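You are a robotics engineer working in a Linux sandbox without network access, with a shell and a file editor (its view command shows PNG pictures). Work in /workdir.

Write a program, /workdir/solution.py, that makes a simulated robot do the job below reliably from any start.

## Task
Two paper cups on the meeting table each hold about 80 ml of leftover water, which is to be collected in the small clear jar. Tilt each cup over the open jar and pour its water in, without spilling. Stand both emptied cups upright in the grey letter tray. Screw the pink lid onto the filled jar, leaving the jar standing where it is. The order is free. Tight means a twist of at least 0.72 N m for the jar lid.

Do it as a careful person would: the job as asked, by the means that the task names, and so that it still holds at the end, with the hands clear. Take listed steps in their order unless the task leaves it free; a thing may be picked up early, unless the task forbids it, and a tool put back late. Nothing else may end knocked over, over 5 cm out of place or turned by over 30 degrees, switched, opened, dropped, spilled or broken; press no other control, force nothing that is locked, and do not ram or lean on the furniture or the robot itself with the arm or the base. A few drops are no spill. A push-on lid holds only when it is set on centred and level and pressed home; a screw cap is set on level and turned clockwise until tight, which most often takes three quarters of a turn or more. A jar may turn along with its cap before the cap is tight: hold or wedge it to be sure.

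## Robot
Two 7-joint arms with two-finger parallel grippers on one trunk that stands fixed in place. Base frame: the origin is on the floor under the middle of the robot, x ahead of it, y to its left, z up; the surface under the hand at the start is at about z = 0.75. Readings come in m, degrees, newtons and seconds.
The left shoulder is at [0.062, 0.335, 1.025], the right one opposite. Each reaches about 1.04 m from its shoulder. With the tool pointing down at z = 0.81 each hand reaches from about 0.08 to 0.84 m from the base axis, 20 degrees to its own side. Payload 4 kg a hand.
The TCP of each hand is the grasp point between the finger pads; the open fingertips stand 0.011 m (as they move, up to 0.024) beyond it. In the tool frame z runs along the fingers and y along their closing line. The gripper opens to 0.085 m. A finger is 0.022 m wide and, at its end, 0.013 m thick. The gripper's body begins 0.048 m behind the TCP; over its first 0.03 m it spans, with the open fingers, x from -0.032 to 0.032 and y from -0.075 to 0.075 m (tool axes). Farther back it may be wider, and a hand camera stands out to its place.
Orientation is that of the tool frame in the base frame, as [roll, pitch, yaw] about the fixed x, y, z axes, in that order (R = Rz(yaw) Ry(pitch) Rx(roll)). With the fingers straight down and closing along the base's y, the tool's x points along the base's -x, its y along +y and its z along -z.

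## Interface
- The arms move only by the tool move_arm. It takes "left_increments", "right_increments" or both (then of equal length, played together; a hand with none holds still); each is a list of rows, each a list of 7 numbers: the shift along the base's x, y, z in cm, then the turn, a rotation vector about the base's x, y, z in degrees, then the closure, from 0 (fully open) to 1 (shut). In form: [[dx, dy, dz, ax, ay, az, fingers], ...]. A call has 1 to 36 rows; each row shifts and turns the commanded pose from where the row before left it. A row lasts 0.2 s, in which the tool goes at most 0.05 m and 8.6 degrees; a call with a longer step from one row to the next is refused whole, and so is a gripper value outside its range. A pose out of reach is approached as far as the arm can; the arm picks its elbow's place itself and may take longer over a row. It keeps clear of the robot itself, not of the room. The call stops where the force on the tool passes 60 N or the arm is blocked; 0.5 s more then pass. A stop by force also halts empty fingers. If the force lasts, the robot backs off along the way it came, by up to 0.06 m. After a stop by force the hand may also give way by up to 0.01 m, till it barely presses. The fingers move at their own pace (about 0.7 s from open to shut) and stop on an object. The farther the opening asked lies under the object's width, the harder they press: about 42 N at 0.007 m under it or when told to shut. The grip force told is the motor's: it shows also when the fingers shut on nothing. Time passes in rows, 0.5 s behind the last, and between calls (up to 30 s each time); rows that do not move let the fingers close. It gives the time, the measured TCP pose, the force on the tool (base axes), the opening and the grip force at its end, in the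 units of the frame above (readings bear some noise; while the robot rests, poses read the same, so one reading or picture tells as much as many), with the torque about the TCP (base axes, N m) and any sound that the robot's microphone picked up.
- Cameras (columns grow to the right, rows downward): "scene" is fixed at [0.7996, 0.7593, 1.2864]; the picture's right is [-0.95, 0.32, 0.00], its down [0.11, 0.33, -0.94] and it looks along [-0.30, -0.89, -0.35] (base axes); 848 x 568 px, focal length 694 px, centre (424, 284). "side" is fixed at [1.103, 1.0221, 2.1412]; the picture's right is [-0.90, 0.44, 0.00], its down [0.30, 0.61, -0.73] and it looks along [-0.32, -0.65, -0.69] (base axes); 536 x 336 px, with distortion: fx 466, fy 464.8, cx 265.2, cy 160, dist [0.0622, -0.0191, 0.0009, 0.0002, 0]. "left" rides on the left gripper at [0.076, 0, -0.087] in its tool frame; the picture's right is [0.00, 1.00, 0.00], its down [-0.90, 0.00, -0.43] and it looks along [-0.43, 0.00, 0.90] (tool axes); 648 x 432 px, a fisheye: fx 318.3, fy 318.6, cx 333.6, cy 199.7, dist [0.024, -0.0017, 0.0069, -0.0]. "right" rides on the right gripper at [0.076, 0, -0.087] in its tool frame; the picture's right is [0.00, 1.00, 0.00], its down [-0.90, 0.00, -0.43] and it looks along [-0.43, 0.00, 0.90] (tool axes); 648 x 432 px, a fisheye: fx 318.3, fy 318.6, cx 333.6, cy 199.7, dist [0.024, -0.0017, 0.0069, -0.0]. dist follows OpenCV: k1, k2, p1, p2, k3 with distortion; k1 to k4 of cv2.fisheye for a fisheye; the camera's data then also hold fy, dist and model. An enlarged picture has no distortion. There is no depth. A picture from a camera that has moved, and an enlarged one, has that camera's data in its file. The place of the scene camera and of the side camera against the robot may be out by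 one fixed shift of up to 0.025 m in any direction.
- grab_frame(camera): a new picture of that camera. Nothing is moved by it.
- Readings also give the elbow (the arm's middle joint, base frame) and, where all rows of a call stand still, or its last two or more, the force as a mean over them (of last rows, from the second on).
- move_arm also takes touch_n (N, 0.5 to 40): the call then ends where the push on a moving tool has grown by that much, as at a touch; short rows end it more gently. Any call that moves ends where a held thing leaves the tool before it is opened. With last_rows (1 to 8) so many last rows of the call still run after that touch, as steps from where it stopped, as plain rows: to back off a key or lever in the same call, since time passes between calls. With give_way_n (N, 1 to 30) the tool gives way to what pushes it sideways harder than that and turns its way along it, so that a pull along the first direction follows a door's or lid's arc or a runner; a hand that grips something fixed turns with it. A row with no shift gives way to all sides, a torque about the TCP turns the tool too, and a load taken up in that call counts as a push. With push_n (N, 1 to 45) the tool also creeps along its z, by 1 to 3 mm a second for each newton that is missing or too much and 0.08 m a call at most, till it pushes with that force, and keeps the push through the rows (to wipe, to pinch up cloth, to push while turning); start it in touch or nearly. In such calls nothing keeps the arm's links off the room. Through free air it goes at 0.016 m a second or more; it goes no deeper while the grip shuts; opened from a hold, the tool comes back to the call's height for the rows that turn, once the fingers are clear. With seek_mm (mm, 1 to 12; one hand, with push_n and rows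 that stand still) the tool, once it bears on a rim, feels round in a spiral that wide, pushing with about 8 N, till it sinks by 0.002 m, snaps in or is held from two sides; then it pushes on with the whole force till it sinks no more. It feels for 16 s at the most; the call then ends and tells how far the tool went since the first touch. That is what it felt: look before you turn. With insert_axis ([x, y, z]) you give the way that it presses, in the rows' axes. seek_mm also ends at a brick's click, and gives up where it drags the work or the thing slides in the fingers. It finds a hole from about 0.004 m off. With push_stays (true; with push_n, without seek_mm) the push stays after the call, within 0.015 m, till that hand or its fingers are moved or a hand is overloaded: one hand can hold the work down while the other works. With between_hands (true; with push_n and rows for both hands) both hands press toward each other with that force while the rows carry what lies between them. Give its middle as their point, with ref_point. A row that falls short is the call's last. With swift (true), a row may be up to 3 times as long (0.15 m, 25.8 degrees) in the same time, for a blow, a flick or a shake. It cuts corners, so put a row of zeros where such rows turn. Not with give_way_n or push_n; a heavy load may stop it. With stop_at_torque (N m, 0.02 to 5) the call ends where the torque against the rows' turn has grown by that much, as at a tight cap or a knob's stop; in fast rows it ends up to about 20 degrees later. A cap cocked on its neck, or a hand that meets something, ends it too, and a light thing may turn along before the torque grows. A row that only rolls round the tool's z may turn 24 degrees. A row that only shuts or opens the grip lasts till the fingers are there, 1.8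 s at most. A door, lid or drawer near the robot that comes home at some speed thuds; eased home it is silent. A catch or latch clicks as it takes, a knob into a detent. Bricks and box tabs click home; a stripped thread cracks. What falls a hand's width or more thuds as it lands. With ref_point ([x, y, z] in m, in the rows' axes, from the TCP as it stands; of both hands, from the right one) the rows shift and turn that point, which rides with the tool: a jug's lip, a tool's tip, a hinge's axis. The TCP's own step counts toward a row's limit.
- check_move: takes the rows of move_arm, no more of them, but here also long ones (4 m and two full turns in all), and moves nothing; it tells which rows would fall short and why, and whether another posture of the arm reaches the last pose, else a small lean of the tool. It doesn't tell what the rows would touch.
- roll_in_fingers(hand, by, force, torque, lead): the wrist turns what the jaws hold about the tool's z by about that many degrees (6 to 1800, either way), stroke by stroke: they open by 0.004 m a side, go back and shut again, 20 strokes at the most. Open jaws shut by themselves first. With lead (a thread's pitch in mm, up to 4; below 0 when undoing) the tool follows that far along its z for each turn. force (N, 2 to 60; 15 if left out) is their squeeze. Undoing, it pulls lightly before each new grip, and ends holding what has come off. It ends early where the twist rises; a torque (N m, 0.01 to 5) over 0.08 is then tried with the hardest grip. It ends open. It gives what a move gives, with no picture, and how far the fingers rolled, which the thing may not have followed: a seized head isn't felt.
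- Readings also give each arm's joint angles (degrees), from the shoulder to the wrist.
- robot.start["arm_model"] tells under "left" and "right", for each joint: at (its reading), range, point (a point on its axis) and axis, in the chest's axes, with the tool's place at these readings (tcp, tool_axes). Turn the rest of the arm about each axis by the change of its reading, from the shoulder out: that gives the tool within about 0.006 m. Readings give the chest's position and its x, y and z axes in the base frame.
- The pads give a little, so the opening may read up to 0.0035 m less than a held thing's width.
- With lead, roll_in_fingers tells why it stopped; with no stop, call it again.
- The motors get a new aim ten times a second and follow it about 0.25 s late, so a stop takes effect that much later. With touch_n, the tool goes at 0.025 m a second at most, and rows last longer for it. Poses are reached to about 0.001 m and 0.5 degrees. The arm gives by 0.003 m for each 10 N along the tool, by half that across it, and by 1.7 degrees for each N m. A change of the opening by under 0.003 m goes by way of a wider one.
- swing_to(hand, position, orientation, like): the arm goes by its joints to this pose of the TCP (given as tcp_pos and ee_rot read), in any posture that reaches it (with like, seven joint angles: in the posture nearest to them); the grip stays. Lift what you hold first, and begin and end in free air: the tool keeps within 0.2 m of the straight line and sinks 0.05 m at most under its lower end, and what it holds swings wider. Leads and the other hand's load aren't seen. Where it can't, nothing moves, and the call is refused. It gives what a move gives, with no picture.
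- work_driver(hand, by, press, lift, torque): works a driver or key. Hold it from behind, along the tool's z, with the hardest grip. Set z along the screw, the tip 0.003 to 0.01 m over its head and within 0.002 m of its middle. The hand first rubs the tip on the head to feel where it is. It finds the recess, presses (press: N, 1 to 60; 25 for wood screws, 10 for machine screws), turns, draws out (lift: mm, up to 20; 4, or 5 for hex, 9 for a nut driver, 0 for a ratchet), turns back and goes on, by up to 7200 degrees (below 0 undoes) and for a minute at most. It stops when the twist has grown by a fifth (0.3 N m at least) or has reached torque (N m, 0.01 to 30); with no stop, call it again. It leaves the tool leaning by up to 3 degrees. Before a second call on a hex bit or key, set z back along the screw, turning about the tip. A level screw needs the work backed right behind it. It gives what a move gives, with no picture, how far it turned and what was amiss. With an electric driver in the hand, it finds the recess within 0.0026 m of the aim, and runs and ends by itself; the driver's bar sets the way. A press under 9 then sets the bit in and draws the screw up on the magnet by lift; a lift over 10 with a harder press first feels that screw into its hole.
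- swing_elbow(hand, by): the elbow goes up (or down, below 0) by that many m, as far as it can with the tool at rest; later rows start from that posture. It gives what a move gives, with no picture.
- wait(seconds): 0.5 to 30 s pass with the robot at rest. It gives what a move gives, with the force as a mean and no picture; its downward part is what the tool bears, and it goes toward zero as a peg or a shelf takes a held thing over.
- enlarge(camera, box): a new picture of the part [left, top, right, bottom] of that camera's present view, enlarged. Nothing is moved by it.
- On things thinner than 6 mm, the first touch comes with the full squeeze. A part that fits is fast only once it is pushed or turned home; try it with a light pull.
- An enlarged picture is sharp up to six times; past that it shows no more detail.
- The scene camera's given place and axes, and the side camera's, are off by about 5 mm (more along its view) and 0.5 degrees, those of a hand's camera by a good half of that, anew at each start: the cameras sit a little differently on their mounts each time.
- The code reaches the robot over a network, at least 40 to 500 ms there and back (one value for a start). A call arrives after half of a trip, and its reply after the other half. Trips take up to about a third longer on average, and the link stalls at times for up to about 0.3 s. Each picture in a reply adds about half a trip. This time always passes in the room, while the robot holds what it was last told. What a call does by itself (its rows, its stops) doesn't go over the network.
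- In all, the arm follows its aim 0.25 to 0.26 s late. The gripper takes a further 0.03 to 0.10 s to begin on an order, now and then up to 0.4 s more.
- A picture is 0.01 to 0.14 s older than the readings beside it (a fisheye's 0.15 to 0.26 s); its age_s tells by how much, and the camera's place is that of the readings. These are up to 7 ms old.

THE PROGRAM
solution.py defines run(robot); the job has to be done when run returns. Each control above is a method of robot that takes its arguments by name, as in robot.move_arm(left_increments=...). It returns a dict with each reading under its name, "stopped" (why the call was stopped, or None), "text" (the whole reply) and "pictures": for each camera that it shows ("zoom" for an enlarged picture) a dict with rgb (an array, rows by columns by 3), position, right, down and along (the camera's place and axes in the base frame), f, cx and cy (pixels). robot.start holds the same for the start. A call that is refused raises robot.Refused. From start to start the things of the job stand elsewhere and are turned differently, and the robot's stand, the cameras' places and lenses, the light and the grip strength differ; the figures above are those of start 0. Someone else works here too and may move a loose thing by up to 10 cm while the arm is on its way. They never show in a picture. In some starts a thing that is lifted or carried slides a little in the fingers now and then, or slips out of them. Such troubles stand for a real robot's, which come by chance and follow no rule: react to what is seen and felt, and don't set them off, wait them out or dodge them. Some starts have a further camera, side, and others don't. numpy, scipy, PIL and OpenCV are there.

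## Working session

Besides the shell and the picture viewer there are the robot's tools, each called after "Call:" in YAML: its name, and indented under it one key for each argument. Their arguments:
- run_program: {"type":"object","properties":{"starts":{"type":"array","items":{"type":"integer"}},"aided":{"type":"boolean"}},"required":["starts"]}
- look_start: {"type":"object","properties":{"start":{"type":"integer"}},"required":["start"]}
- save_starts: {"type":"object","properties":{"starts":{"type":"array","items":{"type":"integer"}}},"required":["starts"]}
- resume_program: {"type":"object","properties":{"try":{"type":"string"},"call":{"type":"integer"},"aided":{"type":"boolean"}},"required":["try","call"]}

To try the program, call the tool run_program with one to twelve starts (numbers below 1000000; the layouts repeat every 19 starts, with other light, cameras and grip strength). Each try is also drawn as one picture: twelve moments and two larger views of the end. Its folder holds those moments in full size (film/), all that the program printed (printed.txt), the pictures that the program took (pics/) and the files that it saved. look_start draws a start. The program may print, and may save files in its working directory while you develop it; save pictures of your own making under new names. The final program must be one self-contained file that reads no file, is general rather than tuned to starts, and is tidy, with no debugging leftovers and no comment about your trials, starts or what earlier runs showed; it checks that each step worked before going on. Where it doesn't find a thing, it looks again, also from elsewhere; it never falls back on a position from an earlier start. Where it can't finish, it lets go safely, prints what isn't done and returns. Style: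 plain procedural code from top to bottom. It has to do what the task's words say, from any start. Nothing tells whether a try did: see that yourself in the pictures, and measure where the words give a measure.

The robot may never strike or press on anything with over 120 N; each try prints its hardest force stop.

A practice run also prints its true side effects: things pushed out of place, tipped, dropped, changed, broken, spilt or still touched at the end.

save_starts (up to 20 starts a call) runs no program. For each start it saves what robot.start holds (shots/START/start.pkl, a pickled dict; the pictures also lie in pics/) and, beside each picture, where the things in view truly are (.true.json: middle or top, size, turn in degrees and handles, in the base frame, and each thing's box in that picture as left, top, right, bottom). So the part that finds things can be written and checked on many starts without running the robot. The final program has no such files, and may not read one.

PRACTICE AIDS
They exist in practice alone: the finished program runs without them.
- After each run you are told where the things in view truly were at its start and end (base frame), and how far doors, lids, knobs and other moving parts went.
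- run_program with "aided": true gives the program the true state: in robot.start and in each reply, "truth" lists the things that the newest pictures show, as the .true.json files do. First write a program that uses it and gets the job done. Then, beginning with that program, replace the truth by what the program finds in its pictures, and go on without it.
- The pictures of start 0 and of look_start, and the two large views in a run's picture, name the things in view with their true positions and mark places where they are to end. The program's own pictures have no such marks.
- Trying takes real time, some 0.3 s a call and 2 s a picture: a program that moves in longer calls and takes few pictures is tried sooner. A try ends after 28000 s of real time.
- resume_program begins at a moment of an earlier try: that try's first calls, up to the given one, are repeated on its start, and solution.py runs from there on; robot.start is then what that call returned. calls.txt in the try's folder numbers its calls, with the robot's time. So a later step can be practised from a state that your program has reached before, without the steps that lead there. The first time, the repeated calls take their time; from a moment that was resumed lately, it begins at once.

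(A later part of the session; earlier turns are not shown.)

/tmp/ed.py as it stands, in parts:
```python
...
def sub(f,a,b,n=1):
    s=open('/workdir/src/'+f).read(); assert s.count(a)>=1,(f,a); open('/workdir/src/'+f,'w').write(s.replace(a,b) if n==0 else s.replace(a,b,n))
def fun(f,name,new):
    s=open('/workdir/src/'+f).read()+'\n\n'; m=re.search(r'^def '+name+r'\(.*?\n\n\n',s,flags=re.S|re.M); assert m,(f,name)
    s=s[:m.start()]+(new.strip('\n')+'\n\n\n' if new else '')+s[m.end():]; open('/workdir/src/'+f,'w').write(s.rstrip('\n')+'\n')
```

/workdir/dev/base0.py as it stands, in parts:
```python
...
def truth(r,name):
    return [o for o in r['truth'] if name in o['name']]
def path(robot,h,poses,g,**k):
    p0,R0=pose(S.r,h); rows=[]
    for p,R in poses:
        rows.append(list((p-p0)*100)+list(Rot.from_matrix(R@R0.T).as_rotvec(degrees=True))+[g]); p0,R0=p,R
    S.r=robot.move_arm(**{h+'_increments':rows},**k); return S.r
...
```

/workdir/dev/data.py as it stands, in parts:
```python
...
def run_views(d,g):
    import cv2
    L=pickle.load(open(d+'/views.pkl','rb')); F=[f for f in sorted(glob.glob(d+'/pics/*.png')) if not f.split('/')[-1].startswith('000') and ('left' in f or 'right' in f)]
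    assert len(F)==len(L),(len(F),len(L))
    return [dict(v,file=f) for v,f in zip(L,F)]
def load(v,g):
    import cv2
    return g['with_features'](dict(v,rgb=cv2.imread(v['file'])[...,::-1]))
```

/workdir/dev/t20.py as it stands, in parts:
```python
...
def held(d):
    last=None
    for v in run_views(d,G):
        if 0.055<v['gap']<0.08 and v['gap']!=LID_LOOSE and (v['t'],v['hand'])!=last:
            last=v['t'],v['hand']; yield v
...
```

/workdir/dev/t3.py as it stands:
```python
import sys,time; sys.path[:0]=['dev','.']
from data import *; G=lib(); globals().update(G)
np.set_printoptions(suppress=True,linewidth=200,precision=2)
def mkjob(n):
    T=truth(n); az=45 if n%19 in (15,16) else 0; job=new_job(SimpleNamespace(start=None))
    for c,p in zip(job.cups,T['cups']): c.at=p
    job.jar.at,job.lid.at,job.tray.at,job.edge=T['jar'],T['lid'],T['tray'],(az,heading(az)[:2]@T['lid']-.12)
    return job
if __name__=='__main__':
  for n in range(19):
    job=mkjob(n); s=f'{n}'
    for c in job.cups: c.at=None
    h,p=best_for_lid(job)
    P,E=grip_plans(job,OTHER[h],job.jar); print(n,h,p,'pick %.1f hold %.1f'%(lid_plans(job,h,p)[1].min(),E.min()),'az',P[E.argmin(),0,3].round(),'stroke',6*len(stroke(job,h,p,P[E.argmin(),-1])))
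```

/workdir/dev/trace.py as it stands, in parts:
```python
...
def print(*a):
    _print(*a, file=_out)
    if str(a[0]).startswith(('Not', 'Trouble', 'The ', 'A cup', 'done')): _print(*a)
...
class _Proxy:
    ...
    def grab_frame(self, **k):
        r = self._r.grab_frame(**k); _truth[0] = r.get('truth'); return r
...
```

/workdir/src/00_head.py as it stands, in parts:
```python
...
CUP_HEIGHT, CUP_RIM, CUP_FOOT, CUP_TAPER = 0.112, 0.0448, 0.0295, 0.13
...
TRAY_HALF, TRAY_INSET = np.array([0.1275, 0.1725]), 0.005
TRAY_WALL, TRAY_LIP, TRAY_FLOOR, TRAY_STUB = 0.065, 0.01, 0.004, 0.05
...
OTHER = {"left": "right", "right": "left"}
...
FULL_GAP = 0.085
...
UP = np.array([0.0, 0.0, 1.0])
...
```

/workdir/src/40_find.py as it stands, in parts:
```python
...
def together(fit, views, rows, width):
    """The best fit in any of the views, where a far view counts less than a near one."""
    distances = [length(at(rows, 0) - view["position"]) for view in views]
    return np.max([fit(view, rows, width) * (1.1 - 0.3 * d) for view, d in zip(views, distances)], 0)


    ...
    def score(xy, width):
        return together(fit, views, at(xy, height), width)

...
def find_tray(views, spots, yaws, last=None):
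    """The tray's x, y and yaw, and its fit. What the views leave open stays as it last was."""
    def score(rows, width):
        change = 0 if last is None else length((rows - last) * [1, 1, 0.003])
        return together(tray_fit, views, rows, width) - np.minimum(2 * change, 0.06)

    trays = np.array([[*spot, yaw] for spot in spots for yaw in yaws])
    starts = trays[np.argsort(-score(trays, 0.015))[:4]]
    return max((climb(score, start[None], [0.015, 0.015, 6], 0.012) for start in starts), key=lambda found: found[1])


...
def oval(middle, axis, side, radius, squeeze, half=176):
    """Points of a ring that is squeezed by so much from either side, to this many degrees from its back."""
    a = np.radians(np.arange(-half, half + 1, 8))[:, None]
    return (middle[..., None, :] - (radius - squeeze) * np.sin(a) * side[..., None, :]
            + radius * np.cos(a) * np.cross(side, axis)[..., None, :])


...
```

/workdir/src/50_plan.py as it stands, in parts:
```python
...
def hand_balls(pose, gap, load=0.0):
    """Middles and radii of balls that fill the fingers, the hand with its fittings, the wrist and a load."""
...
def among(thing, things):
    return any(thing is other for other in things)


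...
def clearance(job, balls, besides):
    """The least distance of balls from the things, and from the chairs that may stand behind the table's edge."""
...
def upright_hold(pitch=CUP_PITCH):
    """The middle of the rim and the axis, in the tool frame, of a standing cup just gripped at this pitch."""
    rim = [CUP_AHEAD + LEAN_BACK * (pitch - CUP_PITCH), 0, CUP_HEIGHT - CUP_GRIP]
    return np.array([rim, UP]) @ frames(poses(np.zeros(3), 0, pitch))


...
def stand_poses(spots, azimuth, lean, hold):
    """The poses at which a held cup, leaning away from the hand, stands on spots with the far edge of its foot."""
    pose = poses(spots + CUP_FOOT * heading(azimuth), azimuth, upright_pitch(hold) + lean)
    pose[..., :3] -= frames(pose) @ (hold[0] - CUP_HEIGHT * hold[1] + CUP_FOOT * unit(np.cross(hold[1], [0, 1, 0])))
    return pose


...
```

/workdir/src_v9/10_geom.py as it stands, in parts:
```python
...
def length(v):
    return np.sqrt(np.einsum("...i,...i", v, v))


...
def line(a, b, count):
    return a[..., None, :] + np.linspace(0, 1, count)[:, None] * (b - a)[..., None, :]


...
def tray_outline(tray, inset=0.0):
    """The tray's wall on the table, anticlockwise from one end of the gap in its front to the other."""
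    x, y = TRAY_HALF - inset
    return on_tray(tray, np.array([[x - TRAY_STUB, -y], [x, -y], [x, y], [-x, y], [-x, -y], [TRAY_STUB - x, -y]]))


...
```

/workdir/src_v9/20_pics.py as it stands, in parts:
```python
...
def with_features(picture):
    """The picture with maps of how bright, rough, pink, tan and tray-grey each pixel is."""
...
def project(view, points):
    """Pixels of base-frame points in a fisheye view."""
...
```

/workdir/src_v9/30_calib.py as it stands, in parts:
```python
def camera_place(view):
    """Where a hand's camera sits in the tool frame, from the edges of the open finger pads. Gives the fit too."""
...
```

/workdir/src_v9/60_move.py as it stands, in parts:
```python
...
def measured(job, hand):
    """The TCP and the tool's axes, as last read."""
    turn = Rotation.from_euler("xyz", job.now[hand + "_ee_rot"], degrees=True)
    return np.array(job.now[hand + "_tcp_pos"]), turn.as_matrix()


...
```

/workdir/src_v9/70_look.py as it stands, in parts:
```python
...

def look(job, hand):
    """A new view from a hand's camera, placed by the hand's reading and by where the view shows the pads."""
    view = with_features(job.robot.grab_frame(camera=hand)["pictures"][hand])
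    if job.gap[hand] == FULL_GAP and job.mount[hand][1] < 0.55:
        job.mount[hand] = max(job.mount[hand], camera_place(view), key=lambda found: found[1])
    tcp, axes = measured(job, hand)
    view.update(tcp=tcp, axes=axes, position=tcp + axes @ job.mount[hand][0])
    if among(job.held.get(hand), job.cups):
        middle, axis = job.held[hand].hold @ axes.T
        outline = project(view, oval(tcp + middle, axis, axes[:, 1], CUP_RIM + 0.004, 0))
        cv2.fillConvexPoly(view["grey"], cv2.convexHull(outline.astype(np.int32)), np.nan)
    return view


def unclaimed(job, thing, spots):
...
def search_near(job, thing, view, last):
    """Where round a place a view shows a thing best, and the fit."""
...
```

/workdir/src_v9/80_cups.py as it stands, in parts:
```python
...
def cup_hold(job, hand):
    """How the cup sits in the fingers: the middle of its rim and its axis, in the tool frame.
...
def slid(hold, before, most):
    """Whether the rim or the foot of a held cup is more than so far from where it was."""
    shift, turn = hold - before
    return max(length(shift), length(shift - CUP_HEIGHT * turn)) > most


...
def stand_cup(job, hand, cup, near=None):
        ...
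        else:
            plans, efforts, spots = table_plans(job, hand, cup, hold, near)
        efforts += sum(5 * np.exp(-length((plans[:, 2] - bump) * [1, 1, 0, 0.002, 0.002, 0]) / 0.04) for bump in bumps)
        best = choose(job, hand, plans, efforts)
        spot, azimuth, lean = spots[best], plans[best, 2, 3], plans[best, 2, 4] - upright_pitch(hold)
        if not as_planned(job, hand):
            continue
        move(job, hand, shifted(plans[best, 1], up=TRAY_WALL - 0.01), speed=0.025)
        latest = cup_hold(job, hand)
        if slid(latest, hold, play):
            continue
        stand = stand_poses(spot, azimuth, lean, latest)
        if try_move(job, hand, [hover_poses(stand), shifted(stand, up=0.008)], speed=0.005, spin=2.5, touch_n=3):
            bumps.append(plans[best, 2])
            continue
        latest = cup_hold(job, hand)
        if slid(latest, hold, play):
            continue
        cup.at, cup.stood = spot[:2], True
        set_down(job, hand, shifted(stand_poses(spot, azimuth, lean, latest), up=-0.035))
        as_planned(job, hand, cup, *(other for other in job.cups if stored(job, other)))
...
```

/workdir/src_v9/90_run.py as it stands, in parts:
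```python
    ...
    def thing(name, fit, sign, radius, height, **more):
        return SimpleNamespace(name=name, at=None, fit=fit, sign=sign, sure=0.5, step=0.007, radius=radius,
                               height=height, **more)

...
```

```bash
cd /workdir; python - <<'EOF'
import sys; sys.path[:0]=['dev']
from ed import *
fun('70_look.py','look','''
def look(job, hand):
    """A new view from a hand's camera, placed by the hand's reading and by where the view shows the pads."""
    view = with_features(job.robot.grab_frame(camera=hand)["pictures"][hand])
    if job.gap[hand] == FULL_GAP and job.mount[hand][1] < 0.55:
        job.mount[hand] = max(job.mount[hand], camera_place(view), key=lambda found: found[1])
    tcp, axes = measured(job, hand)
    view.update(tcp=tcp, axes=axes, position=tcp + axes @ job.mount[hand][0])
    if among(job.held.get(hand), job.cups):
        cv2.fillConvexPoly(view["grey"], held_outline(job, hand, view, [0]), np.nan)
    if among(job.held.get(OTHER[hand]), job.cups):
        cv2.fillConvexPoly(view["tan"], held_outline(job, OTHER[hand], view, [0, CUP_HEIGHT]), 0)
    return view
''')
sub('70_look.py','def look(job, hand):','''def held_outline(job, hand, view, depths):
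    """The pixels round a held cup, to some depths under its rim. They are blanked, lest it be taken for a thing."""
    tcp, axes = measured(job, hand)
    middle, axis = job.held[hand].hold @ axes.T
    rings = oval(tcp + middle - np.outer(depths, axis), axis, axes[:, 1], CUP_RIM + 0.004, 0)
    return cv2.convexHull(project(view, rings).reshape(-1, 2).astype(np.int32))


def look(job, hand):''')
sub('80_cups.py','''        latest = cup_hold(job, hand)
        if slid(latest, hold, play):
            continue
        stand = stand_poses(spot, azimuth, lean, latest)
        if try_move''','''        latest = cup_hold(job, hand)
        stand = stand_poses(spot, azimuth, lean, latest)
        if slid(latest, hold, play) or clearance(job, hand_balls(stand, FULL_GAP), [cup]) < -0.002:
            continue
        if try_move''')
EOF
sed -n '/^def stand_cup/,/^def put_cup/p' src/80_cups.py
cat > dev/t58.py <<'EOF'
from t3 import *
import glob,re,cv2
np.set_printoptions(precision=1)
O={}; exec(''.join(open(f).read() for f in sorted(glob.glob('src_v9/*.py'))),O)
cnt={}; part=int(sys.argv[1])
for f in sorted(glob.glob('runs/0[23]*/trace.txt'))[::-1]:
    n=int(f.split('start')[1].split('/')[0]); s=open(f).read()
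    if 'tray True' not in s or cnt.get(n%19,0)>=1 or n%19%2!=part or 'MOVED' in s or 'Trouble' in s or 'chaos' in s or 'lid is tight' not in s: continue
    try: vs=run_views(f[:-10],G)[8:]
    except Exception as e: continue
    cnt[n%19]=1; T=truth(n)['tray']; job=mkjob(n); res=[]
    for v in vs:
        if v['tcp'][2]<.9: continue
        w=load(v,G)
        if v['gap']<.08 and v['gap']>.05:
            middle,axis=upright_hold()@v['axes'].T
            cv2.fillConvexPoly(w['grey'],cv2.convexHull(project(w,oval(v['tcp']+middle,axis,v['axes'][:,1],CUP_RIM+.004,0)).astype(np.int32)),np.nan)
        r=[]
        for g in (O,G):
            e,fit=g['search_near'](job,job.tray,w,T); r+=[length((e-T)[:2]),fit]
        res.append(r)
    a=np.array(res); print(n%19,f[5:-10],len(a),'old: best moved fit %.2f seen %d'%(a[a[:,0]>.025,1].max(initial=0),(a[a[:,0]<.025,1]>.22).sum()),'new: %.2f seen %d'%(a[a[:,2]>.025,3].max(initial=0),(a[a[:,2]<.025,3]>.22).sum()),flush=True)
EOF
(python dev/t58.py 0 > /tmp/a0.txt &  python dev/t58.py 1 > /tmp/a1.txt; wait); cat /tmp/a0.txt /tmp/a1.txt | sort -n
```

```text
def stand_cup(job, hand, cup, near=None):
    """Stand the held cup in the tray, or else on the table near a point, and see that it stands."""
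    bumps = []
    for play in np.linspace(0.008, 0.036, 8):
        hold = cup_hold(job, hand)
        if near is None:
            plans, efforts, spots = tray_plans(job, hand, cup, hold)
            efforts += room_for_next(job, cup, spots)
        else:
            plans, efforts, spots = table_plans(job, hand, cup, hold, near)
        efforts += sum(5 * np.exp(-length((plans[:, 2] - bump) * [1, 1, 0, 0.002, 0.002, 0]) / 0.04) for bump in bumps)
        best = choose(job, hand, plans, efforts)
        spot, azimuth, lean = spots[best], plans[best, 2, 3], plans[best, 2, 4] - upright_pitch(hold)
        if not as_planned(job, hand):
            continue
        move(job, hand, shifted(plans[best, 1], up=TRAY_WALL - 0.01), speed=0.025)
        latest = cup_hold(job, hand)
        stand = stand_poses(spot, azimuth, lean, latest)
        if slid(latest, hold, play) or clearance(job, hand_balls(stand, FULL_GAP), [cup]) < -0.002:
            continue
        if try_move(job, hand, [hover_poses(stand), shifted(stand, up=0.008)], speed=0.005, spin=2.5, touch_n=3):
            bumps.append(plans[best, 2])
            continue
        latest = cup_hold(job, hand)
        if slid(latest, hold, play):
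            continue
        cup.at, cup.stood = spot[:2], True
        set_down(job, hand, shifted(stand_poses(spot, azimuth, lean, latest), up=-0.035))
        as_planned(job, hand, cup, *(other for other in job.cups if stored(job, other)))
        return
    raise RuntimeError("no free place was found for the cup")


def put_cup(job, hand, cup):
0 026_start171 29 old: best moved fit 0.19 seen 19 new: 0.23 seen 19
1 023_start153 29 old: best moved fit 0.15 seen 20 new: 0.16 seen 20
2 023_start154 29 old: best moved fit 0.20 seen 19 new: 0.19 seen 20
3 023_start155 29 old: best moved fit 0.16 seen 16 new: 0.16 seen 16
4 024_start156 29 old: best moved fit 0.35 seen 15 new: 0.36 seen 17
5 026_start176 29 old: best moved fit 0.18 seen 20 new: 0.18 seen 18
6 024_start158 29 old: best moved fit 0.24 seen 14 new: 0.26 seen 14
7 024_start159 29 old: best moved fit 0.25 seen 16 new: 0.30 seen 16
8 033_start103 39 old: best moved fit 0.20 seen 20 new: 0.20 seen 20
9 039_start237 31 old: best moved fit 0.20 seen 19 new: 0.20 seen 19
10 024_start162 29 old: best moved fit 0.24 seen 19 new: 0.28 seen 19
11 024_start163 31 old: best moved fit 0.31 seen 17 new: 0.31 seen 18
12 024_start164 29 old: best moved fit 0.19 seen 21 new: 0.20 seen 21
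13 023_start146 29 old: best moved fit 0.25 seen 17 new: 0.27 seen 18
14 024_start166 29 old: best moved fit 0.19 seen 23 new: 0.18 seen 23
15 037_start224 40 old: best moved fit 0.22 seen 15 new: 0.30 seen 15
16 023_start149 31 old: best moved fit 0.23 seen 14 new: 0.25 seen 15
17 023_start150 31 old: best moved fit 0.23 seen 19 new: 0.24 seen 19
18 037_start208 31 old: best moved fit 0.31 seen 13 new: 0.32 seen 14
```

```bash
cd /workdir; cat > dev/t59.py <<'EOF'
from t3 import *
import glob,re,cv2
np.set_printoptions(precision=3)
ims=[]
for d in ('024_start156','039_start232','040_start4'):
    T=truth(4)['tray']; job=mkjob(4)
    for v in run_views('runs/'+d,G)[8:60]:
        if v['tcp'][2]<.9: continue
        w=load(v,G)
        if v['gap']<.08 and v['gap']>.05:
            middle,axis=upright_hold()@v['axes'].T
            cv2.fillConvexPoly(w['grey'],cv2.convexHull(project(w,oval(v['tcp']+middle,axis,v['axes'][:,1],CUP_RIM+.004,0)).astype(np.int32)),np.nan)
        e,fit=search_near(job,job.tray,w,T)
        if length((e-T)[:2])>.025 and fit>.28:
            print(v['file'],v['t'],e-T,round(fit,2),together(tray_fit,[w],T[None],.006).round(2))
            im=np.hstack([w['rgb'][...,::-1],cv2.cvtColor(np.nan_to_num(255*w['grey'],nan=128).astype(np.uint8),cv2.COLOR_GRAY2BGR)]).copy()
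            for t,c in ((T,(0,255,0)),(e,(0,0,255))):
                for o in (tray_outline(t,TRAY_INSET),tray_outline(t)+TRAY_WALL*UP):
                    cv2.polylines(im,[project(w,line(o[:-1],o[1:],20).reshape(-1,3)).round().astype(np.int32)],0,c)
            ims.append((fit,im))
ims.sort(key=lambda x:-x[0]); cv2.imwrite('v/a.png',np.vstack([i for f,i in ims[:2]]))
EOF
python dev/t59.py
```

```text
runs/024_start156/pics/096_left.png 187.1 [-0.061  0.005  4.117] 0.36 [0.37]
```

View /workdir/v/a.png

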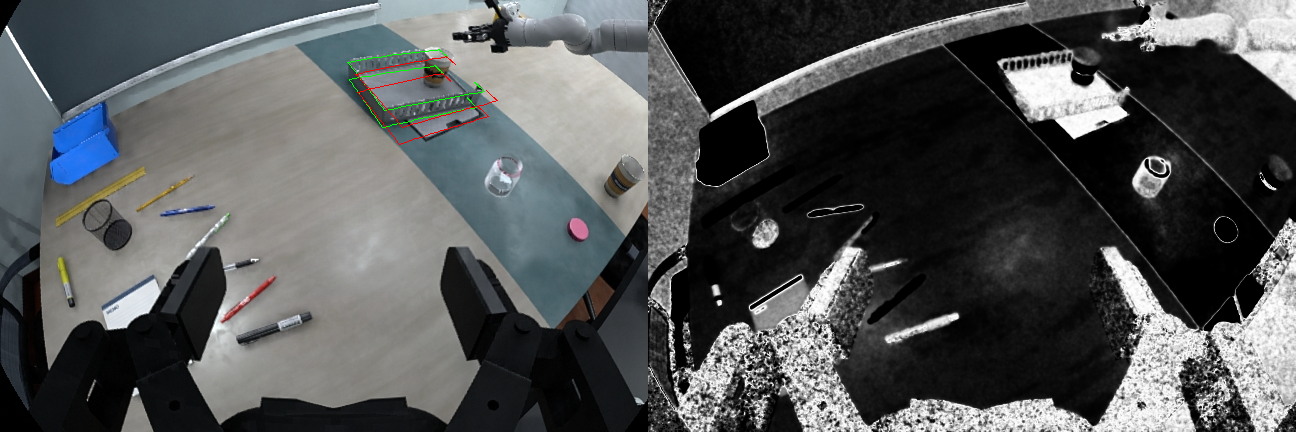

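```bash
cd /workdir; python - <<'EOF'
import sys; sys.path[:0]=['dev']
from ed import *
sub('40_find.py','''    starts = trays[np.argsort(-score(trays, 0.015))[:4]]''','''    starts = [*trays[np.argsort(-score(trays, 0.015))[:4]], *([] if last is None else [last])]''')
EOF
sed -i 's/ims.sort.*//' dev/t59.py; python dev/t59.py; ./build.sh; awk 'length>120' src/*.py
```

```text
1625 solution.py
```

Call:
run_program:
  starts: [210,232,239,103,13,11,4,1]
  aided: true

```text
start 210: the program ran to its end; ended at 418 s after 198 calls; force stops 0; side effects: none; picture: runs/043_start210/film.png
truly, at the start (base frame, m): paper cup middle [0.669, 0.31, 0.806], turned -21.0 degrees; plastic jar middle [0.695, 0.09, 0.796], turned 178.0 degrees; letter tray top [0.983, 0.031, 0.754], turned 105.0 degrees; paper cup middle [0.631, -0.433, 0.806], turned 147.0 degrees; jar lid middle [0.57, -0.1, 0.757], turned -90.0 degrees
truly, at the end (base frame, m): paper cup middle [0.983, 0.063, 0.81], turned -40.0 degrees; plastic jar middle [0.696, 0.09, 0.796], turned 177.0 degrees; letter tray top [0.983, 0.031, 0.754], turned 105.0 degrees; paper cup middle [0.905, -0.043, 0.81], turned 163.0 degrees
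truly, parts that move: cable box lid turns from 0 (shut) to 105 (open) degrees: -0 at the start, -0 to -0 on the way, -0 at the end; red pen button slides from 0 (shut) to 5 (open) mm: -0 at the start, -0 to -0 on the way, -0 at the end
A cup is poured out: it got 0.82 N lighter.
A cup is poured out: it got 0.96 N lighter.
The lid is tight: it took a twist of 1.13 N m after 266 degrees.
The job is done.

start 232: the program ran to its end; ended at 441 s after 195 calls; force stops 0; side effects: none; picture: runs/043_start232/film.png
truly, at the start (base frame, m): paper cup middle [0.548, 0.105, 0.806], turned -105.0 degrees; plastic jar middle [0.59, -0.093, 0.796], turned -48.0 degrees; letter tray top [0.997, -0.143, 0.754], turned -10.0 degrees; paper cup middle [0.371, -0.459, 0.806], turned -164.0 degrees; jar lid middle [0.37, -0.2, 0.757], turned -90.0 degrees
truly, at the end (base frame, m): paper cup middle [0.994, -0.224, 0.81], turned -102.0 degrees; plastic jar middle [0.59, -0.094, 0.796], turned -48.0 degrees; letter tray top [0.997, -0.143, 0.754], turned -10.0 degrees; paper cup middle [0.947, -0.042, 0.81], turned -130.0 degrees
truly, parts that move: cable box lid turns from 0 (shut) to 105 (open) degrees: -0 at the start, -0 to -0 on the way, -0 at the end
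A cup is poured out: it got 0.68 N lighter.
A cup is poured out: it got 0.81 N lighter.
The lid is tight: it took a twist of 1.17 N m after 267 degrees.
The job is done.

start 239: the program ran to its end; ended at 1363 s after 622 calls; force stops 0; side effects: none; picture: runs/043_start239/film.png
truly, at the start (base frame, m): paper cup middle [0.675, 0.185, 0.806], turned 55.0 degrees; plastic jar middle [0.65, -0.176, 0.796], turned -91.0 degrees; letter tray top [1.034, 0.148, 0.754], turned 69.0 degrees; paper cup middle [0.787, -0.311, 0.806], turned 137.0 degrees; jar lid middle [0.62, -0.05, 0.757], turned -90.0 degrees
truly, at the end (base frame, m): paper cup middle [1.048, 0.131, 0.81], turned 88.0 degrees; plastic jar middle [0.651, -0.175, 0.796], turned -91.0 degrees; letter tray top [1.034, 0.148, 0.754], turned 69.0 degrees; paper cup middle [0.902, 0.124, 0.81], turned -27.0 degrees
truly, parts that move: cable box lid turns from 0 (shut) to 105 (open) degrees: -0 at the start, -0 to -0 on the way, -0 at the end; shavings drawer slides from 0 (shut) to 55 (open) mm: 0 at the start, 0 to 0 on the way, 0 at the end; side chair seat turns from 0 (shut) to 360 (open) degrees: 0.1 at the start, 0.1 to 0.1 on the way, 0.1 at the end
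A cup is poured out: it got 0.71 N lighter.
Trouble: the right arm finds no way
Trouble: the left arm stopped: stopped in row 9 (left hand): the held thing left the tool; the commanded pose is now the measured one
Trouble: the cup has slipped from the fingers
Trouble: the right arm stopped: stopped in row 6 (right hand): the arm was blocked (upper arm on something outside); the commanded pose is now the measured one
Trouble: the cup is nowhere to be seen
Trouble: row 1 steps farther than a row can; nothing moved
Trouble: the cup has slipped from the fingers
Trouble: row 1 steps farther than a row can; nothing moved
Trouble: row 1 steps farther than a row can; nothing moved
Trouble: row 1 steps farther than a row can; nothing moved
Trouble: the cup is nowhere to be seen
A cup is poured out: it got 0.81 N lighter.
Trouble: the left arm stopped: stopped in row 5 (left hand): the held thing left the tool; the commanded pose is now the measured one
Trouble: the cup has slipped from the fingers
Trouble: the lid has slipped from the fingers
Trouble: the lid has slipped from the fingers
The lid was turned over
The lid is tight: it took a twist of 1.13 N m after 267 degrees.
The job is done.

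start 103: the program ran to its end; ended at 495 s after 220 calls; force stops 0; side effects: none; picture: runs/043_start103/film.png
truly, at the start (base frame, m): paper cup middle [0.604, 0.142, 0.806], turned -137.0 degrees; plastic jar middle [0.466, -0.259, 0.796], turned -58.0 degrees; letter tray top [0.907, -0.326, 0.754], turned -146.0 degrees; paper cup middle [0.411, -0.474, 0.806], turned -165.0 degrees; jar lid middle [0.37, -0.2, 0.757], turned -90.0 degrees
truly, at the end (base frame, m): paper cup middle [0.963, -0.384, 0.81], turned -147.0 degrees; plastic jar middle [0.464, -0.256, 0.796], turned -72.0 degrees; letter tray top [0.907, -0.326, 0.754], turned -146.0 degrees; paper cup middle [0.868, -0.244, 0.81], turned -142.0 degrees; jar lid middle [0.464, -0.256, 0.839], turned 146.0 degrees
truly, parts that move: cable box lid turns from 0 (shut) to 105 (open) degrees: -0 at the start, -0 to -0 on the way, -0 at the end
A cup is poured out: it got 0.91 N lighter.
A cup is poured out: it got 0.63 N lighter.
The lid is tight: it took a twist of 1.07 N m after 278 degrees.
The job is done.

start 13: the program ran to its end; ended at 530 s after 247 calls; force stops 0; side effects: none; picture: runs/043_start13/film.png
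truly, at the start (base frame, m): paper cup middle [0.605, 0.272, 0.806], turned -143.0 degrees; plastic jar middle [0.763, 0.092, 0.796], turned 32.0 degrees; letter tray top [0.912, -0.177, 0.754], turned 78.0 degrees; paper cup middle [0.789, -0.401, 0.806], turned 98.0 degrees; jar lid middle [0.62, -0.05, 0.757], turned -90.0 degrees
truly, at the end (base frame, m): paper cup middle [0.813, -0.104, 0.81], turned -162.0 degrees; plastic jar middle [0.763, 0.091, 0.796], turned 31.0 degrees; letter tray top [0.912, -0.177, 0.754], turned 78.0 degrees; paper cup middle [0.966, -0.216, 0.81], turned 86.0 degrees
truly, parts that move: cable box lid turns from 0 (shut) to 105 (open) degrees: -0 at the start, -0 to -0 on the way, -0 at the end
A cup is poured out: it got 1.23 N lighter.
Trouble: the right arm finds no way
A cup is poured out: it got 0.81 N lighter.
The lid is tight: it took a twist of 1.12 N m after 266 degrees.
The job is done.

start 11: the program ran to its end; ended at 404 s after 198 calls; force stops 0; side effects: none; picture: runs/043_start11/film.png
truly, at the start (base frame, m): paper cup middle [0.675, 0.185, 0.806], turned 55.0 degrees; plastic jar middle [0.65, -0.176, 0.796], turned -91.0 degrees; letter tray top [1.034, 0.148, 0.754], turned 69.0 degrees; paper cup middle [0.787, -0.311, 0.806], turned 137.0 degrees; jar lid middle [0.62, -0.05, 0.757], turned -90.0 degrees
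truly, at the end (base frame, m): paper cup middle [0.964, 0.229, 0.81], turned 82.0 degrees; plastic jar middle [0.649, -0.176, 0.796], turned -92.0 degrees; letter tray top [1.034, 0.148, 0.754], turned 69.0 degrees; paper cup middle [0.92, 0.116, 0.81], turned 143.0 degrees
truly, parts that move: cable box lid turns from 0 (shut) to 105 (open) degrees: -0 at the start, -0 to -0 on the way, -0 at the end
A cup is poured out: it got 1.02 N lighter.
A cup is poured out: it got 0.87 N lighter.
The lid is tight: it took a twist of 1.20 N m after 267 degrees.
The job is done.

start 4: the program ran to its end; ended at 396 s after 198 calls; force stops 0; side effects: none; picture: runs/043_start4/film.png
truly, at the start (base frame, m): paper cup middle [0.548, 0.105, 0.806], turned -105.0 degrees; plastic jar middle [0.59, -0.093, 0.796], turned -48.0 degrees; letter tray top [0.997, -0.143, 0.754], turned -10.0 degrees; paper cup middle [0.371, -0.459, 0.806], turned -164.0 degrees; jar lid middle [0.37, -0.2, 0.757], turned -90.0 degrees
truly, at the end (base frame, m): paper cup middle [0.995, -0.219, 0.81], turned -97.0 degrees; plastic jar middle [0.588, -0.091, 0.796], turned -61.0 degrees; letter tray top [0.997, -0.143, 0.754], turned -10.0 degrees; paper cup middle [0.948, -0.037, 0.81], turned -131.0 degrees
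truly, parts that move: cable box lid turns from 0 (shut) to 105 (open) degrees: -0 at the start, -0 to -0 on the way, -0 at the end
A cup is poured out: it got 1.07 N lighter.
A cup is poured out: it got 0.63 N lighter.
The lid is tight: it took a twist of 1.13 N m after 282 degrees.
The job is done.

start 1: the program ran to its end; ended at 437 s after 217 calls; force stops 0; side effects: none; picture: runs/043_start1/film.png
truly, at the start (base frame, m): paper cup middle [0.669, 0.31, 0.806], turned -21.0 degrees; plastic jar middle [0.695, 0.09, 0.796], turned 178.0 degrees; letter tray top [0.983, 0.031, 0.754], turned 105.0 degrees; paper cup middle [0.631, -0.433, 0.806], turned 147.0 degrees; jar lid middle [0.57, -0.1, 0.757], turned -90.0 degrees
truly, at the end (base frame, m): paper cup middle [0.978, 0.059, 0.81], turned -31.0 degrees; plastic jar middle [0.692, 0.09, 0.796], turned 173.0 degrees; letter tray top [0.983, 0.031, 0.754], turned 105.0 degrees; paper cup middle [0.907, -0.046, 0.81], turned 160.0 degrees
truly, parts that move: cable box lid turns from 0 (shut) to 105 (open) degrees: -0 at the start, -0 to -0 on the way, -0 at the end; red pen button slides from 0 (shut) to 5 (open) mm: -0 at the start, -0 to -0 on the way, -0 at the end
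A cup is poured out: it got 0.70 N lighter.
A cup is poured out: it got 0.98 N lighter.
The lid is tight: it took a twist of 1.10 N m after 277 degrees.
The job is done.
```

```bash
cd /workdir; grep -v "^search\|true (" runs/043_start239/trace.txt | cut -c1-200 | uniq | awk '($1>125 && $1<800) || $1!~/^[0-9]/' | head -120
```

```text
found [('jar', array([ 0.649, -0.17 ])), ('cup', array([ 0.786, -0.305])), ('cup', array([0.673, 0.194])), ('tray', array([ 1.039,  0.146, 68.7  ])), ('lid', array([ 0.618, -0.046]))] [0.        0.496
tray True [ 1.0331  0.1473 68.5185]
weight 0.71
A cup is poured out: it got 0.71 N lighter.
137.8 hold right [ 1.  -0.1 -0.7] lean 12.4 fit 0.64 grip 0.0696 4.7
137.8 hold right [ 0.9 -0.1 -0.6] lean 12.7 fit 0.65 grip 0.0696 4.7
151.2 plan right [ 0.84  0.09  0.97 26.41 20.73  0.  ] effort 7.9 best 7.9
151.2 as_planned True []
155.4 hold right [13.3 -0.4  8.1] lean 5.0 fit 0.82 grip 0.0689 2.8
155.4 hold right [13.4 -0.3  8.2] lean 4.9 fit 0.82 grip 0.0689 2.8
Trouble: the right arm finds no way
162.8 hold right [13.7 -0.3  8. ] lean 5.1 fit 0.81 grip 0.0689 2.4
162.8 hold right [13.7 -0.2  8. ] lean 4.9 fit 0.8 grip 0.0689 2.4
177.0 plan right [ 0.77 -0.28  0.97 44.   12.94  0.  ] effort 5.5 best 5.5
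177.0 as_planned True []
181.3 hold right [13.2 -0.3  8.5] lean 4.9 fit 0.68 grip 0.0689 3.0
187.0 hold right [13.3 -0.3  8.3] lean 4.9 fit 0.72 grip 0.0689 2.8
190.6 STOP right stopped in row 10 (right hand): the force on the tool changed by as much as was asked; the [ 0.827 -0.23   0.806 43.987 12.942  0.   ] [-0.4, -0.3, -0.7]
200.2 as_planned True [('cup', array([ 0.827 , -0.2289]))]
211.5 plan left [  0.83  -0.23   0.81 -60.39  14.     0.  ] effort 2.0 best 2.0
211.5 as_planned True [('cup', array([ 0.8285, -0.2292]))]
223.4 hold left [ 3.2  0.1 -3. ] lean 12.9 fit 0.7 grip 0.0701 4.4
223.4 hold left [ 3.2  0.  -3.1] lean 13.1 fit 0.72 grip 0.0701 4.4
231.4 STOP left stopped in row 9 (left hand): the held thing left the tool; the commanded pose is now the  [  0.827  -0.23    0.971 -60.306  14.      0.   ] [-0.2, -0.6, 0.0]
Trouble: the left arm stopped: stopped in row 9 (left hand): the held thing left the tool; the commanded pose is now the measured one
Trouble: the cup has slipped from the fingers
244.4 survey done
266.2 plan right [  0.84  -0.24   0.78 -44.62  36.     0.  ] effort 10.3 best 10.3
swing refused it found no way there; nothing moved [ 0.78 -0.41  0.97] [-16.  38.  -0.  93. -92.  24. 111.]
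swing refused it found no way there; nothing moved [ 0.65 -0.42  0.97] [-30.  32.  -0. 105. 100. -47. -56.]
298.2 STOP right stopped in row 6 (right hand): the arm was blocked (upper arm on something outside); the c [ 0.656 -0.415  0.973 32.487 36.     0.   ] [-1.3, 0.0, -0.5]
Trouble: the right arm stopped: stopped in row 6 (right hand): the arm was blocked (upper arm on something outside); the commanded pose is now the measured one
301.7 hold right [0. 0. 0.] lean 14.0 fit 0.16 grip 0.0665 1.7
317.5 plan right [ 0.68 -0.34  0.97 33.38 14.    0.  ] effort 2.4 best 2.4
317.5 as_planned True []
321.3 hold right [0. 0. 0.] lean 14.0 fit 0.13 grip 0.0665 2.1
327.1 hold right [0. 0. 0.] lean 14.0 fit 0.13 grip 0.0665 1.5
334.7 STOP right stopped in row 30 (right hand): the force on the tool changed by as much as was asked; the [ 0.743 -0.3    0.781 33.3   14.     0.   ] [-0.4, 0.1, -0.1]
481.6 survey done
Trouble: the cup is nowhere to be seen
484.3 survey done
501.1 plan right [ 0.78 -0.27  0.79 32.8  75.54  0.  ] effort 2.5 best 2.5
517.4 hold right [15.  -0.5 -5.1] lean -2.8 fit 0.8 grip 0.0701 5.8
517.4 hold right [14.9 -0.6 -4.9] lean -2.8 fit 0.79 grip 0.0701 5.8
528.3 swing odd [-17.2, 18.6, -9.5, 99.0, 0.8, 12.4, 2.7] [ -7.  18.  -0. 101.  17. -25. -15.]
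Trouble: row 1 steps farther than a row can; nothing moved
Trouble: the cup has slipped from the fingers
Trouble: row 1 steps farther than a row can; nothing moved
547.8 plan left [  0.7   -0.42   0.81 -49.96  14.     0.  ] effort 1.3 best 1.3
675.2 survey done
Trouble: the cup is nowhere to be seen
685.6 plan left [  0.67   0.2    0.81 -55.04  14.     0.  ] effort 0.8 best 0.8
685.6 as_planned True [('cup', array([0.676 , 0.1853]))]
698.6 hold left [ 0.9 -0.  -1.7] lean 12.6 fit 0.6 grip 0.0689 6.0
698.6 hold left [ 0.9  0.  -1.7] lean 12.6 fit 0.61 grip 0.0689 6.0
709.4 plan left [  0.68  -0.16   0.91 -53.04  12.61 111.99] effort 0.1 best 0.1
709.4 hold left [ 0.9 -0.1 -1.8] lean 12.8 fit 0.58 grip 0.0689 6.0
713.4 as_planned True [('jar', array([ 0.6506, -0.1755]))]
720.3 hold left [ 0.8  0.  -1.9] lean 13.0 fit 0.57 grip 0.0689 6.5
723.6 hold left [ 0.8 -0.3 -1.9] lean 13.0 fit 0.57 grip 0.0689 7.2
weight 0.81
A cup is poured out: it got 0.81 N lighter.
746.0 hold left [ 1.1 -0.4 -0.5] lean 12.7 fit 0.61 grip 0.069 5.8
746.0 hold left [ 1.1 -0.3 -0.5] lean 12.7 fit 0.62 grip 0.069 5.8
755.5 plan left [  0.96   0.13   0.97 -10.94  20.67   0.  ] effort 1.8 best 1.8
755.5 as_planned True []
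759.6 STOP left stopped in row 5 (left hand): the held thing left the tool; the commanded pose is now the  [  1.028   0.118   0.916 -10.888  14.      0.   ] [0.3, -0.8, 0.2]
Trouble: the left arm stopped: stopped in row 5 (left hand): the held thing left the tool; the commanded pose is now the measured one
Trouble: the cup has slipped from the fingers
776.6 survey done
788.3 plan left [ 1.02  0.12  0.82 -6.61 22.    0.  ] effort 3.6 best 3.6
788.3 as_planned True [('cup', array([1.019 , 0.1241]))]
799.5 hold left [-0.1  0.1 -1.1] lean 21.2 fit 0.47 grip 0.0704 4.2
799.5 hold left [-0.1  0.1 -1.1] lean 21.2 fit 0.46 grip 0.0704 4.2
Trouble: the lid has slipped from the fingers
Trouble: the lid has slipped from the fingers
swing refused it found no way there; nothing moved [0.6  0.11 1.2 ] [  -7.   46.    0.   84.   82. -106.  -51.]
The lid was turned over
settled [ 0.6509 -0.1757  0.8327] True
The lid is tight: it took a twist of 1.13 N m after 267 degrees.
The job is done.
```

```bash
cd /workdir; awk '($1>262 && $1<345) || ($1>495 && $1<560)' runs/043_start239/moves.txt | cut -c1-300; sed -n '/^2[4-9][0-9]\./,/^685/p' runs/043_start239/trace.txt | grep "search\|true (" | cut -c1-120 | head -70
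```

```text
266.2 right 0 rows [0.8041, -0.1978, 0.9698] elbow [0.3698, -0.1759, 1.2631] [27.3, 56.0, -2.9, 54.7, -118.4, -65.6, 81.1] F [0.4, 0.6, 0.1] 0.0852 0.0 []
271.1 right 10 rows [0.8103, -0.1997, 0.8226] elbow [0.4052, -0.148, 1.1842] [28.6, 67.9, 1.1, 57.3, -114.1, -57.2, 67.7] F [0.1, 0.1, 0.0] 0.0852 0.0 []
277.2 right 18 rows [0.8491, -0.239, 0.7827] elbow [0.4313, -0.171, 1.142] [23.7, 74.0, 0.6, 50.2, -113.3, -54.0, 70.6] F [1.2, 0.3, 0.5] 0.0852 0.0 []
278.7 right 3 rows [0.8491, -0.2384, 0.7835] elbow [0.4313, -0.171, 1.142] [23.8, 73.9, 0.7, 50.3, -113.2, -53.9, 70.6] F [0.2, 0.5, 1.8] 0.069 1.9 []
280.8 right 3 rows [0.8486, -0.2383, 0.7827] elbow [0.4313, -0.171, 1.142] [23.8, 74.0, 0.7, 50.4, -113.1, -53.9, 70.4] F [0.3, -0.1, 1.6] 0.0687 3.3 ['stopped in row 3 (right hand): the held thing left the tool; the commanded pose is now the measured one']
282.4 right 3 rows [0.8483, -0.2384, 0.7822] elbow [0.4343, -0.1688, 1.1436] [23.9, 73.9, 0.8, 50.8, -112.8, -53.6, 70.0] F [0.7, 0.1, 0.5] 0.0676 4.0 ['stopped in row 3 (right hand): the held thing left the tool; the commanded pose is now the measured one']
283.5 right 18 rows [0.8483, -0.2383, 0.7822] elbow [0.4315, -0.1735, 1.1404] [23.8, 74.0, 0.6, 50.5, -112.9, -53.8, 70.3] F [0.6, 1.1, -0.2] 0.0693 9.8 ['stopped in row 2 (right hand): the held thing left the tool; the commanded pose is now the measured one']
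287.7 right 17 rows [0.8497, -0.2408, 0.9693] elbow [0.3984, -0.1991, 1.2399] [21.7, 59.7, -4.7, 46.4, -118.7, -64.2, 88.2] F [0.3, 0.7, -1.2] 0.0668 2.4 []
290.5 right 0 rows [0.8871, -0.3296, 0.9704] elbow [0.3831, -0.2803, 1.2897] [9.9, 51.0, -0.2, 65.2, -116.3, -31.4, 98.0] F [0.1, 1.2, -0.6] 0.0668 2.0 []
292.9 right 0 rows [0.8611, -0.3876, 0.97] elbow [0.3505, -0.3591, 1.3268] [-4.7, 44.1, -2.2, 80.1, -120.5, -3.5, 120.4] F [-0.6, -0.8, 0.0] 0.0668 2.5 []
295.3 right 5 rows [0.7791, -0.4162, 0.9711] elbow [0.2714, -0.5759, 1.2911] [-48.0, 51.6, -56.2, 91.1, -104.6, -11.1, 147.9] F [0.8, 0.5, -0.3] 0.0665 2.5 []
298.2 right 6 rows [0.6556, -0.4147, 0.9729] elbow [0.2078, -0.7245, 1.0385] [-67.2, 88.8, -111.3, 102.9, -91.1, -56.8, 175.1] F [-1.3, 0.0, -0.5] 0.0665 2.0 ['right hand out of reach, approached as far as the arm can: row 5 (row 5: joint 7 at its end (1 is at the shoulder); short by 0.004 m and 1.0
300.3 left 3 rows [0.4439, 0.4609, 1.2302] elbow [0.0536, 0.3314, 1.4447] [-54.9, -0.5, 5.4, 101.6, 119.6, -84.8, -80.3] F [-0.2, 0.2, 0.3] 0.0853 0.1 ['stops so far: 1']
301.7 left 3 rows [0.4439, 0.4609, 1.2302] elbow [0.0536, 0.3314, 1.4447] [-54.9, -0.5, 5.4, 101.6, 119.6, -84.8, -80.3] F [-0.7, 0.5, 0.6] 0.0853 0.0 ['stops so far: 1']
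317.5 right 0 rows [0.7442, -0.3002, 0.9699] elbow [0.3433, -0.4271, 1.3185] [-17.6, 45.4, -0.2, 105.2, 61.1, -58.9, -26.3] F [0.8, 0.6, 0.2] 0.0665 1.5 ['the right upper arm leant on something, up to 19 N', 'stops so far: 1']
321.3 right 5 rows [0.7428, -0.3014, 0.91] elbow [0.3824, -0.4329, 1.2778] [-17.3, 53.2, 0.5, 105.1, 57.5, -63.7, -18.9] F [0.3, 0.0, -0.7] 0.0665 2.1 ['stops so far: 1']
327.1 right 21 rows [0.7435, -0.299, 0.8221] elbow [0.4237, -0.4516, 1.2044] [-17.5, 65.0, -0.1, 101.8, 54.1, -67.9, -10.9] F [0.2, -0.6, 0.2] 0.0665 1.5 ['stops so far: 1']
334.7 right 31 rows [0.7433, -0.3002, 0.781] elbow [0.4394, -0.4521, 1.1673] [-17.2, 70.5, 0.4, 99.2, 53.2, -69.9, -8.8] F [-0.4, 0.1, -0.1] 0.0665 1.3 ['stops so far: 1', "stopped in row 30 (right hand): the force on the tool changed by as much as was asked; the commanded pose now lies on the row's
336.4 right 3 rows [0.7434, -0.3001, 0.7811] elbow [0.4394, -0.4521, 1.1673] [-17.2, 70.5, 0.4, 99.1, 53.2, -69.9, -8.8] F [1.2, 0.1, 0.3] 0.0855 0.1 ['stops so far: 1']
339.6 right 12 rows [0.7429, -0.2999, 0.8185] elbow [0.4255, -0.4506, 1.2011] [-17.5, 65.4, 0.1, 101.7, 54.1, -68.2, -10.7] F [0.1, -0.2, 0.3] 0.0855 0.1 ['stops so far: 1']
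343.0 right 13 rows [0.6798, -0.3407, 0.8534] elbow [0.386, -0.4844, 1.2398] [-24.1, 59.3, 2.1, 112.2, 60.6, -73.3, -8.5] F [0.4, -0.6, 0.4] 0.0855 0.1 ['stops so far: 1']
497.6 right 0 rows [0.5678, -0.3849, 0.9838] elbow [0.1873, -0.3539, 1.4236] [-8.8, 18.1, -1.0, 100.5, -3.6, 41.8, 9.9] F [-0.7, -0.2, 0.4] 0.0855 0.1 ['stops so far: 1']
501.1 right 0 rows [0.7658, -0.2784, 0.9694] elbow [0.3859, -0.3357, 1.2865] [0.1, 51.1, -2.0, 42.7, -6.1, 73.9, 32.8] F [0.6, -0.2, -0.5] 0.0855 0.1 ['stops so far: 1']
505.1 right 8 rows [0.7662, -0.2834, 0.8547] elbow [0.4043, -0.3363, 1.2635] [0.0, 55.6, -0.8, 54.5, -8.1, 58.1, 35.6] F [0.2, -0.1, 1.1] 0.0855 0.0 ['stops so far: 1']
510.9 right 18 rows [0.7835, -0.2745, 0.7873] elbow [0.4333, -0.3308, 1.2161] [0.6, 62.8, -1.2, 51.7, -8.0, 53.8, 36.4] F [0.5, -0.2, 0.3] 0.0855 0.0 ['stops so far: 1']
513.0 right 3 rows [0.784, -0.2751, 0.7901] elbow [0.4343, -0.3324, 1.217] [0.5, 62.8, -1.2, 51.2, -8.0, 54.3, 36.4] F [-2.1, -0.9, 3.0] 0.0701 4.7 ['stops so far: 1']
517.4 right 18 rows [0.7839, -0.2756, 0.9702] elbow [0.4098, -0.3296, 1.262] [0.8, 55.7, -0.8, 32.8, -7.0, 79.7, 32.8] F [-0.4, -0.2, 0.0] 0.0701 5.8 ['stops so far: 1']
523.5 right 0 rows [0.6797, -0.3346, 0.9769] elbow [0.2952, -0.3478, 1.3721] [-3.3, 34.2, 0.0, 74.3, -6.8, 55.8, 23.3] F [-0.4, 0.1, 0.5] 0.0701 5.1 ['stops so far: 1']
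525.6 right 0 rows [0.5676, -0.3852, 0.9843] elbow [0.1869, -0.3506, 1.4256] [-7.1, 17.9, 1.2, 100.6, -4.8, 41.8, 11.6] F [0.1, 0.3, 0.2] 0.0701 6.0 ['stops so far: 1']
528.3 right 0 rows [0.7007, -0.425, 1.0822] elbow [0.184, -0.374, 1.4259] [-17.2, 18.6, -9.5, 99.0, 0.8, 12.4, 2.7] F [-0.7, 0.7, 0.7] 0.0685 0.1 ['heard: thud', 'stops so far: 1', 'stopped (right hand): the held thing left the tool; the commanded pose is now the measured one']
529.9 left 3 rows [0.444, 0.4608, 1.2302] elbow [0.0545, 0.3323, 1.4471] [-56.9, -0.6, 3.4, 101.6, 119.6, -84.7, -80.2] F [0.2, 0.1, 0.6] 0.0853 0.1 ['stops so far: 1']
531.3 left 3 rows [0.444, 0.4608, 1.2302] elbow [0.0545, 0.3323, 1.4471] [-56.9, -0.6, 3.4, 101.6, 119.6, -84.7, -80.2] F [-0.4, 0.2, 0.9] 0.0853 0.0 ['stops so far: 1']
533.6 right 3 rows [0.7002, -0.4258, 1.0806] elbow [0.184, -0.374, 1.4259] [-17.2, 18.7, -9.3, 99.0, 0.8, 12.6, 2.7] F [-0.1, -0.1, 0.2] 0.0855 0.1 ['stops so far: 1']
535.2 right 3 rows [0.7002, -0.4258, 1.0806] elbow [0.184, -0.374, 1.4259] [-17.2, 18.7, -9.3, 99.0, 0.8, 12.6, 2.7] F [0.2, 0.3, -0.5] 0.0855 0.1 ['stops so far: 1']
536.9 right 3 rows [0.7002, -0.4258, 1.0806] elbow [0.184, -0.374, 1.4259] [-17.2, 18.7, -9.3, 99.0, 0.8, 12.6, 2.7] F [-0.2, -0.4, -0.4] 0.0855 0.2 ['stops so far: 1']
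540.8 left 0 rows [0.6581, 0.3267, 1.1434] elbow [0.1789, 0.3893, 1.4248] [-24.2, 18.4, -0.1, 100.5, 100.8, -53.9, -71.2] F [0.0, -0.2, -0.1] 0.0853 0.1 ['stops so far: 1']
543.6 left 0 rows [0.7682, 0.0176, 1.0564] elbow [0.3202, 0.2859, 1.3505] [11.0, 38.6, -2.5, 89.9, 62.9, -31.6, -46.2] F [1.9, -0.1, 0.5] 0.0853 0.1 ['stops so far: 1']
547.8 left 0 rows [0.648, -0.3625, 0.9701] elbow [0.3023, 0.0603, 1.2387] [48.7, 59.3, -1.3, 69.1, 1.4, -24.5, -0.1] F [-0.5, 0.0, 1.0] 0.0853 0.1 ['stops so far: 1']
554.6 left 0 rows [0.7675, 0.0184, 1.0569] elbow [0.3202, 0.2854, 1.3555] [10.8, 38.6, -2.6, 89.8, 63.7, -31.9, -47.0] F [0.4, -0.8, -0.3] 0.0853 0.0 ['stops so far: 1']
557.4 left 0 rows [0.6582, 0.3278, 1.1433] elbow [0.1804, 0.3858, 1.4253] [-23.1, 18.5, 1.6, 100.4, 100.5, -54.7, -71.1] F [0.3, 0.6, 0.0] 0.0853 0.1 ['stops so far: 1']
559.9 left 0 rows [0.4436, 0.4614, 1.2298] elbow [0.0526, 0.3309, 1.4471] [-54.2, -0.6, 6.2, 101.9, 119.4, -84.7, -80.0] F [-0.4, 0.7, 0.3] 0.0853 0.1 ['stops so far: 1']
      true (array([29.6, -0.6, 16.1]), 87) pitch/roll [36.  0.]
      true (array([29.6, -0.6, 16.1]), 87) pitch/roll [36.  0.]
      true (array([30.1, -0.1, 15.9]), 65) pitch/roll [14.  0.]
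      true (array([30.1, -0.6, 15.8]), 65) pitch/roll [14.  0.]
search cup 2 0 [ 0.756 -0.207] 0.23 cpu 0.1
search cup 4 0 [ 0.756 -0.207] 0.23 cpu 0.4
search cup 6 0 [0.642 1.169] 0.27 cpu 0.4
search cup 8 0 [0.642 1.169] 0.27 cpu 0.8
search cup 10 0 [0.642 1.169] 0.27 cpu 1.1
search cup 12 0 [0.642 1.169] 0.27 cpu 1.2
search cup 14 0 [0.642 1.169] 0.27 cpu 1.0
search cup 14 0 [0.642 1.169] 0.27 cpu 1.4
search cup 14 1 [ 0.803 -0.227] 0.29 cpu 0.9
search cup 14 2 [0.847 0.97 ] 0.25 cpu 1.0
search cup 2 0 [ 0.751 -0.208] 0.23 cpu 0.2
search tipped cup 2 0 [ 0.78  -0.27  32.797 81.538] 0.67 cpu 1.9
      true (array([  0.4,   0.7, -10.4]), 78) pitch/roll [76.  0.]
      true (array([  0.4,   0.7, -10.4]), 77) pitch/roll [76.  0.]
search cup 2 0 [0.859 0.923] 0.23 cpu 0.2
search cup 4 0 [0.859 0.923] 0.23 cpu 0.2
search cup 6 0 [0.643 1.17 ] 0.32 cpu 0.5
search cup 8 0 [0.643 1.17 ] 0.32 cpu 0.6
search cup 10 0 [0.643 1.17 ] 0.32 cpu 0.7
search cup 12 0 [0.643 1.17 ] 0.32 cpu 0.7
search cup 14 0 [0.643 1.17 ] 0.32 cpu 0.8
search cup 14 0 [0.643 1.17 ] 0.32 cpu 0.8
search cup 14 1 [ 0.516 -0.36 ] 0.35 cpu 1.2
search cup 14 2 [0.508 0.413] 0.33 cpu 0.9
```

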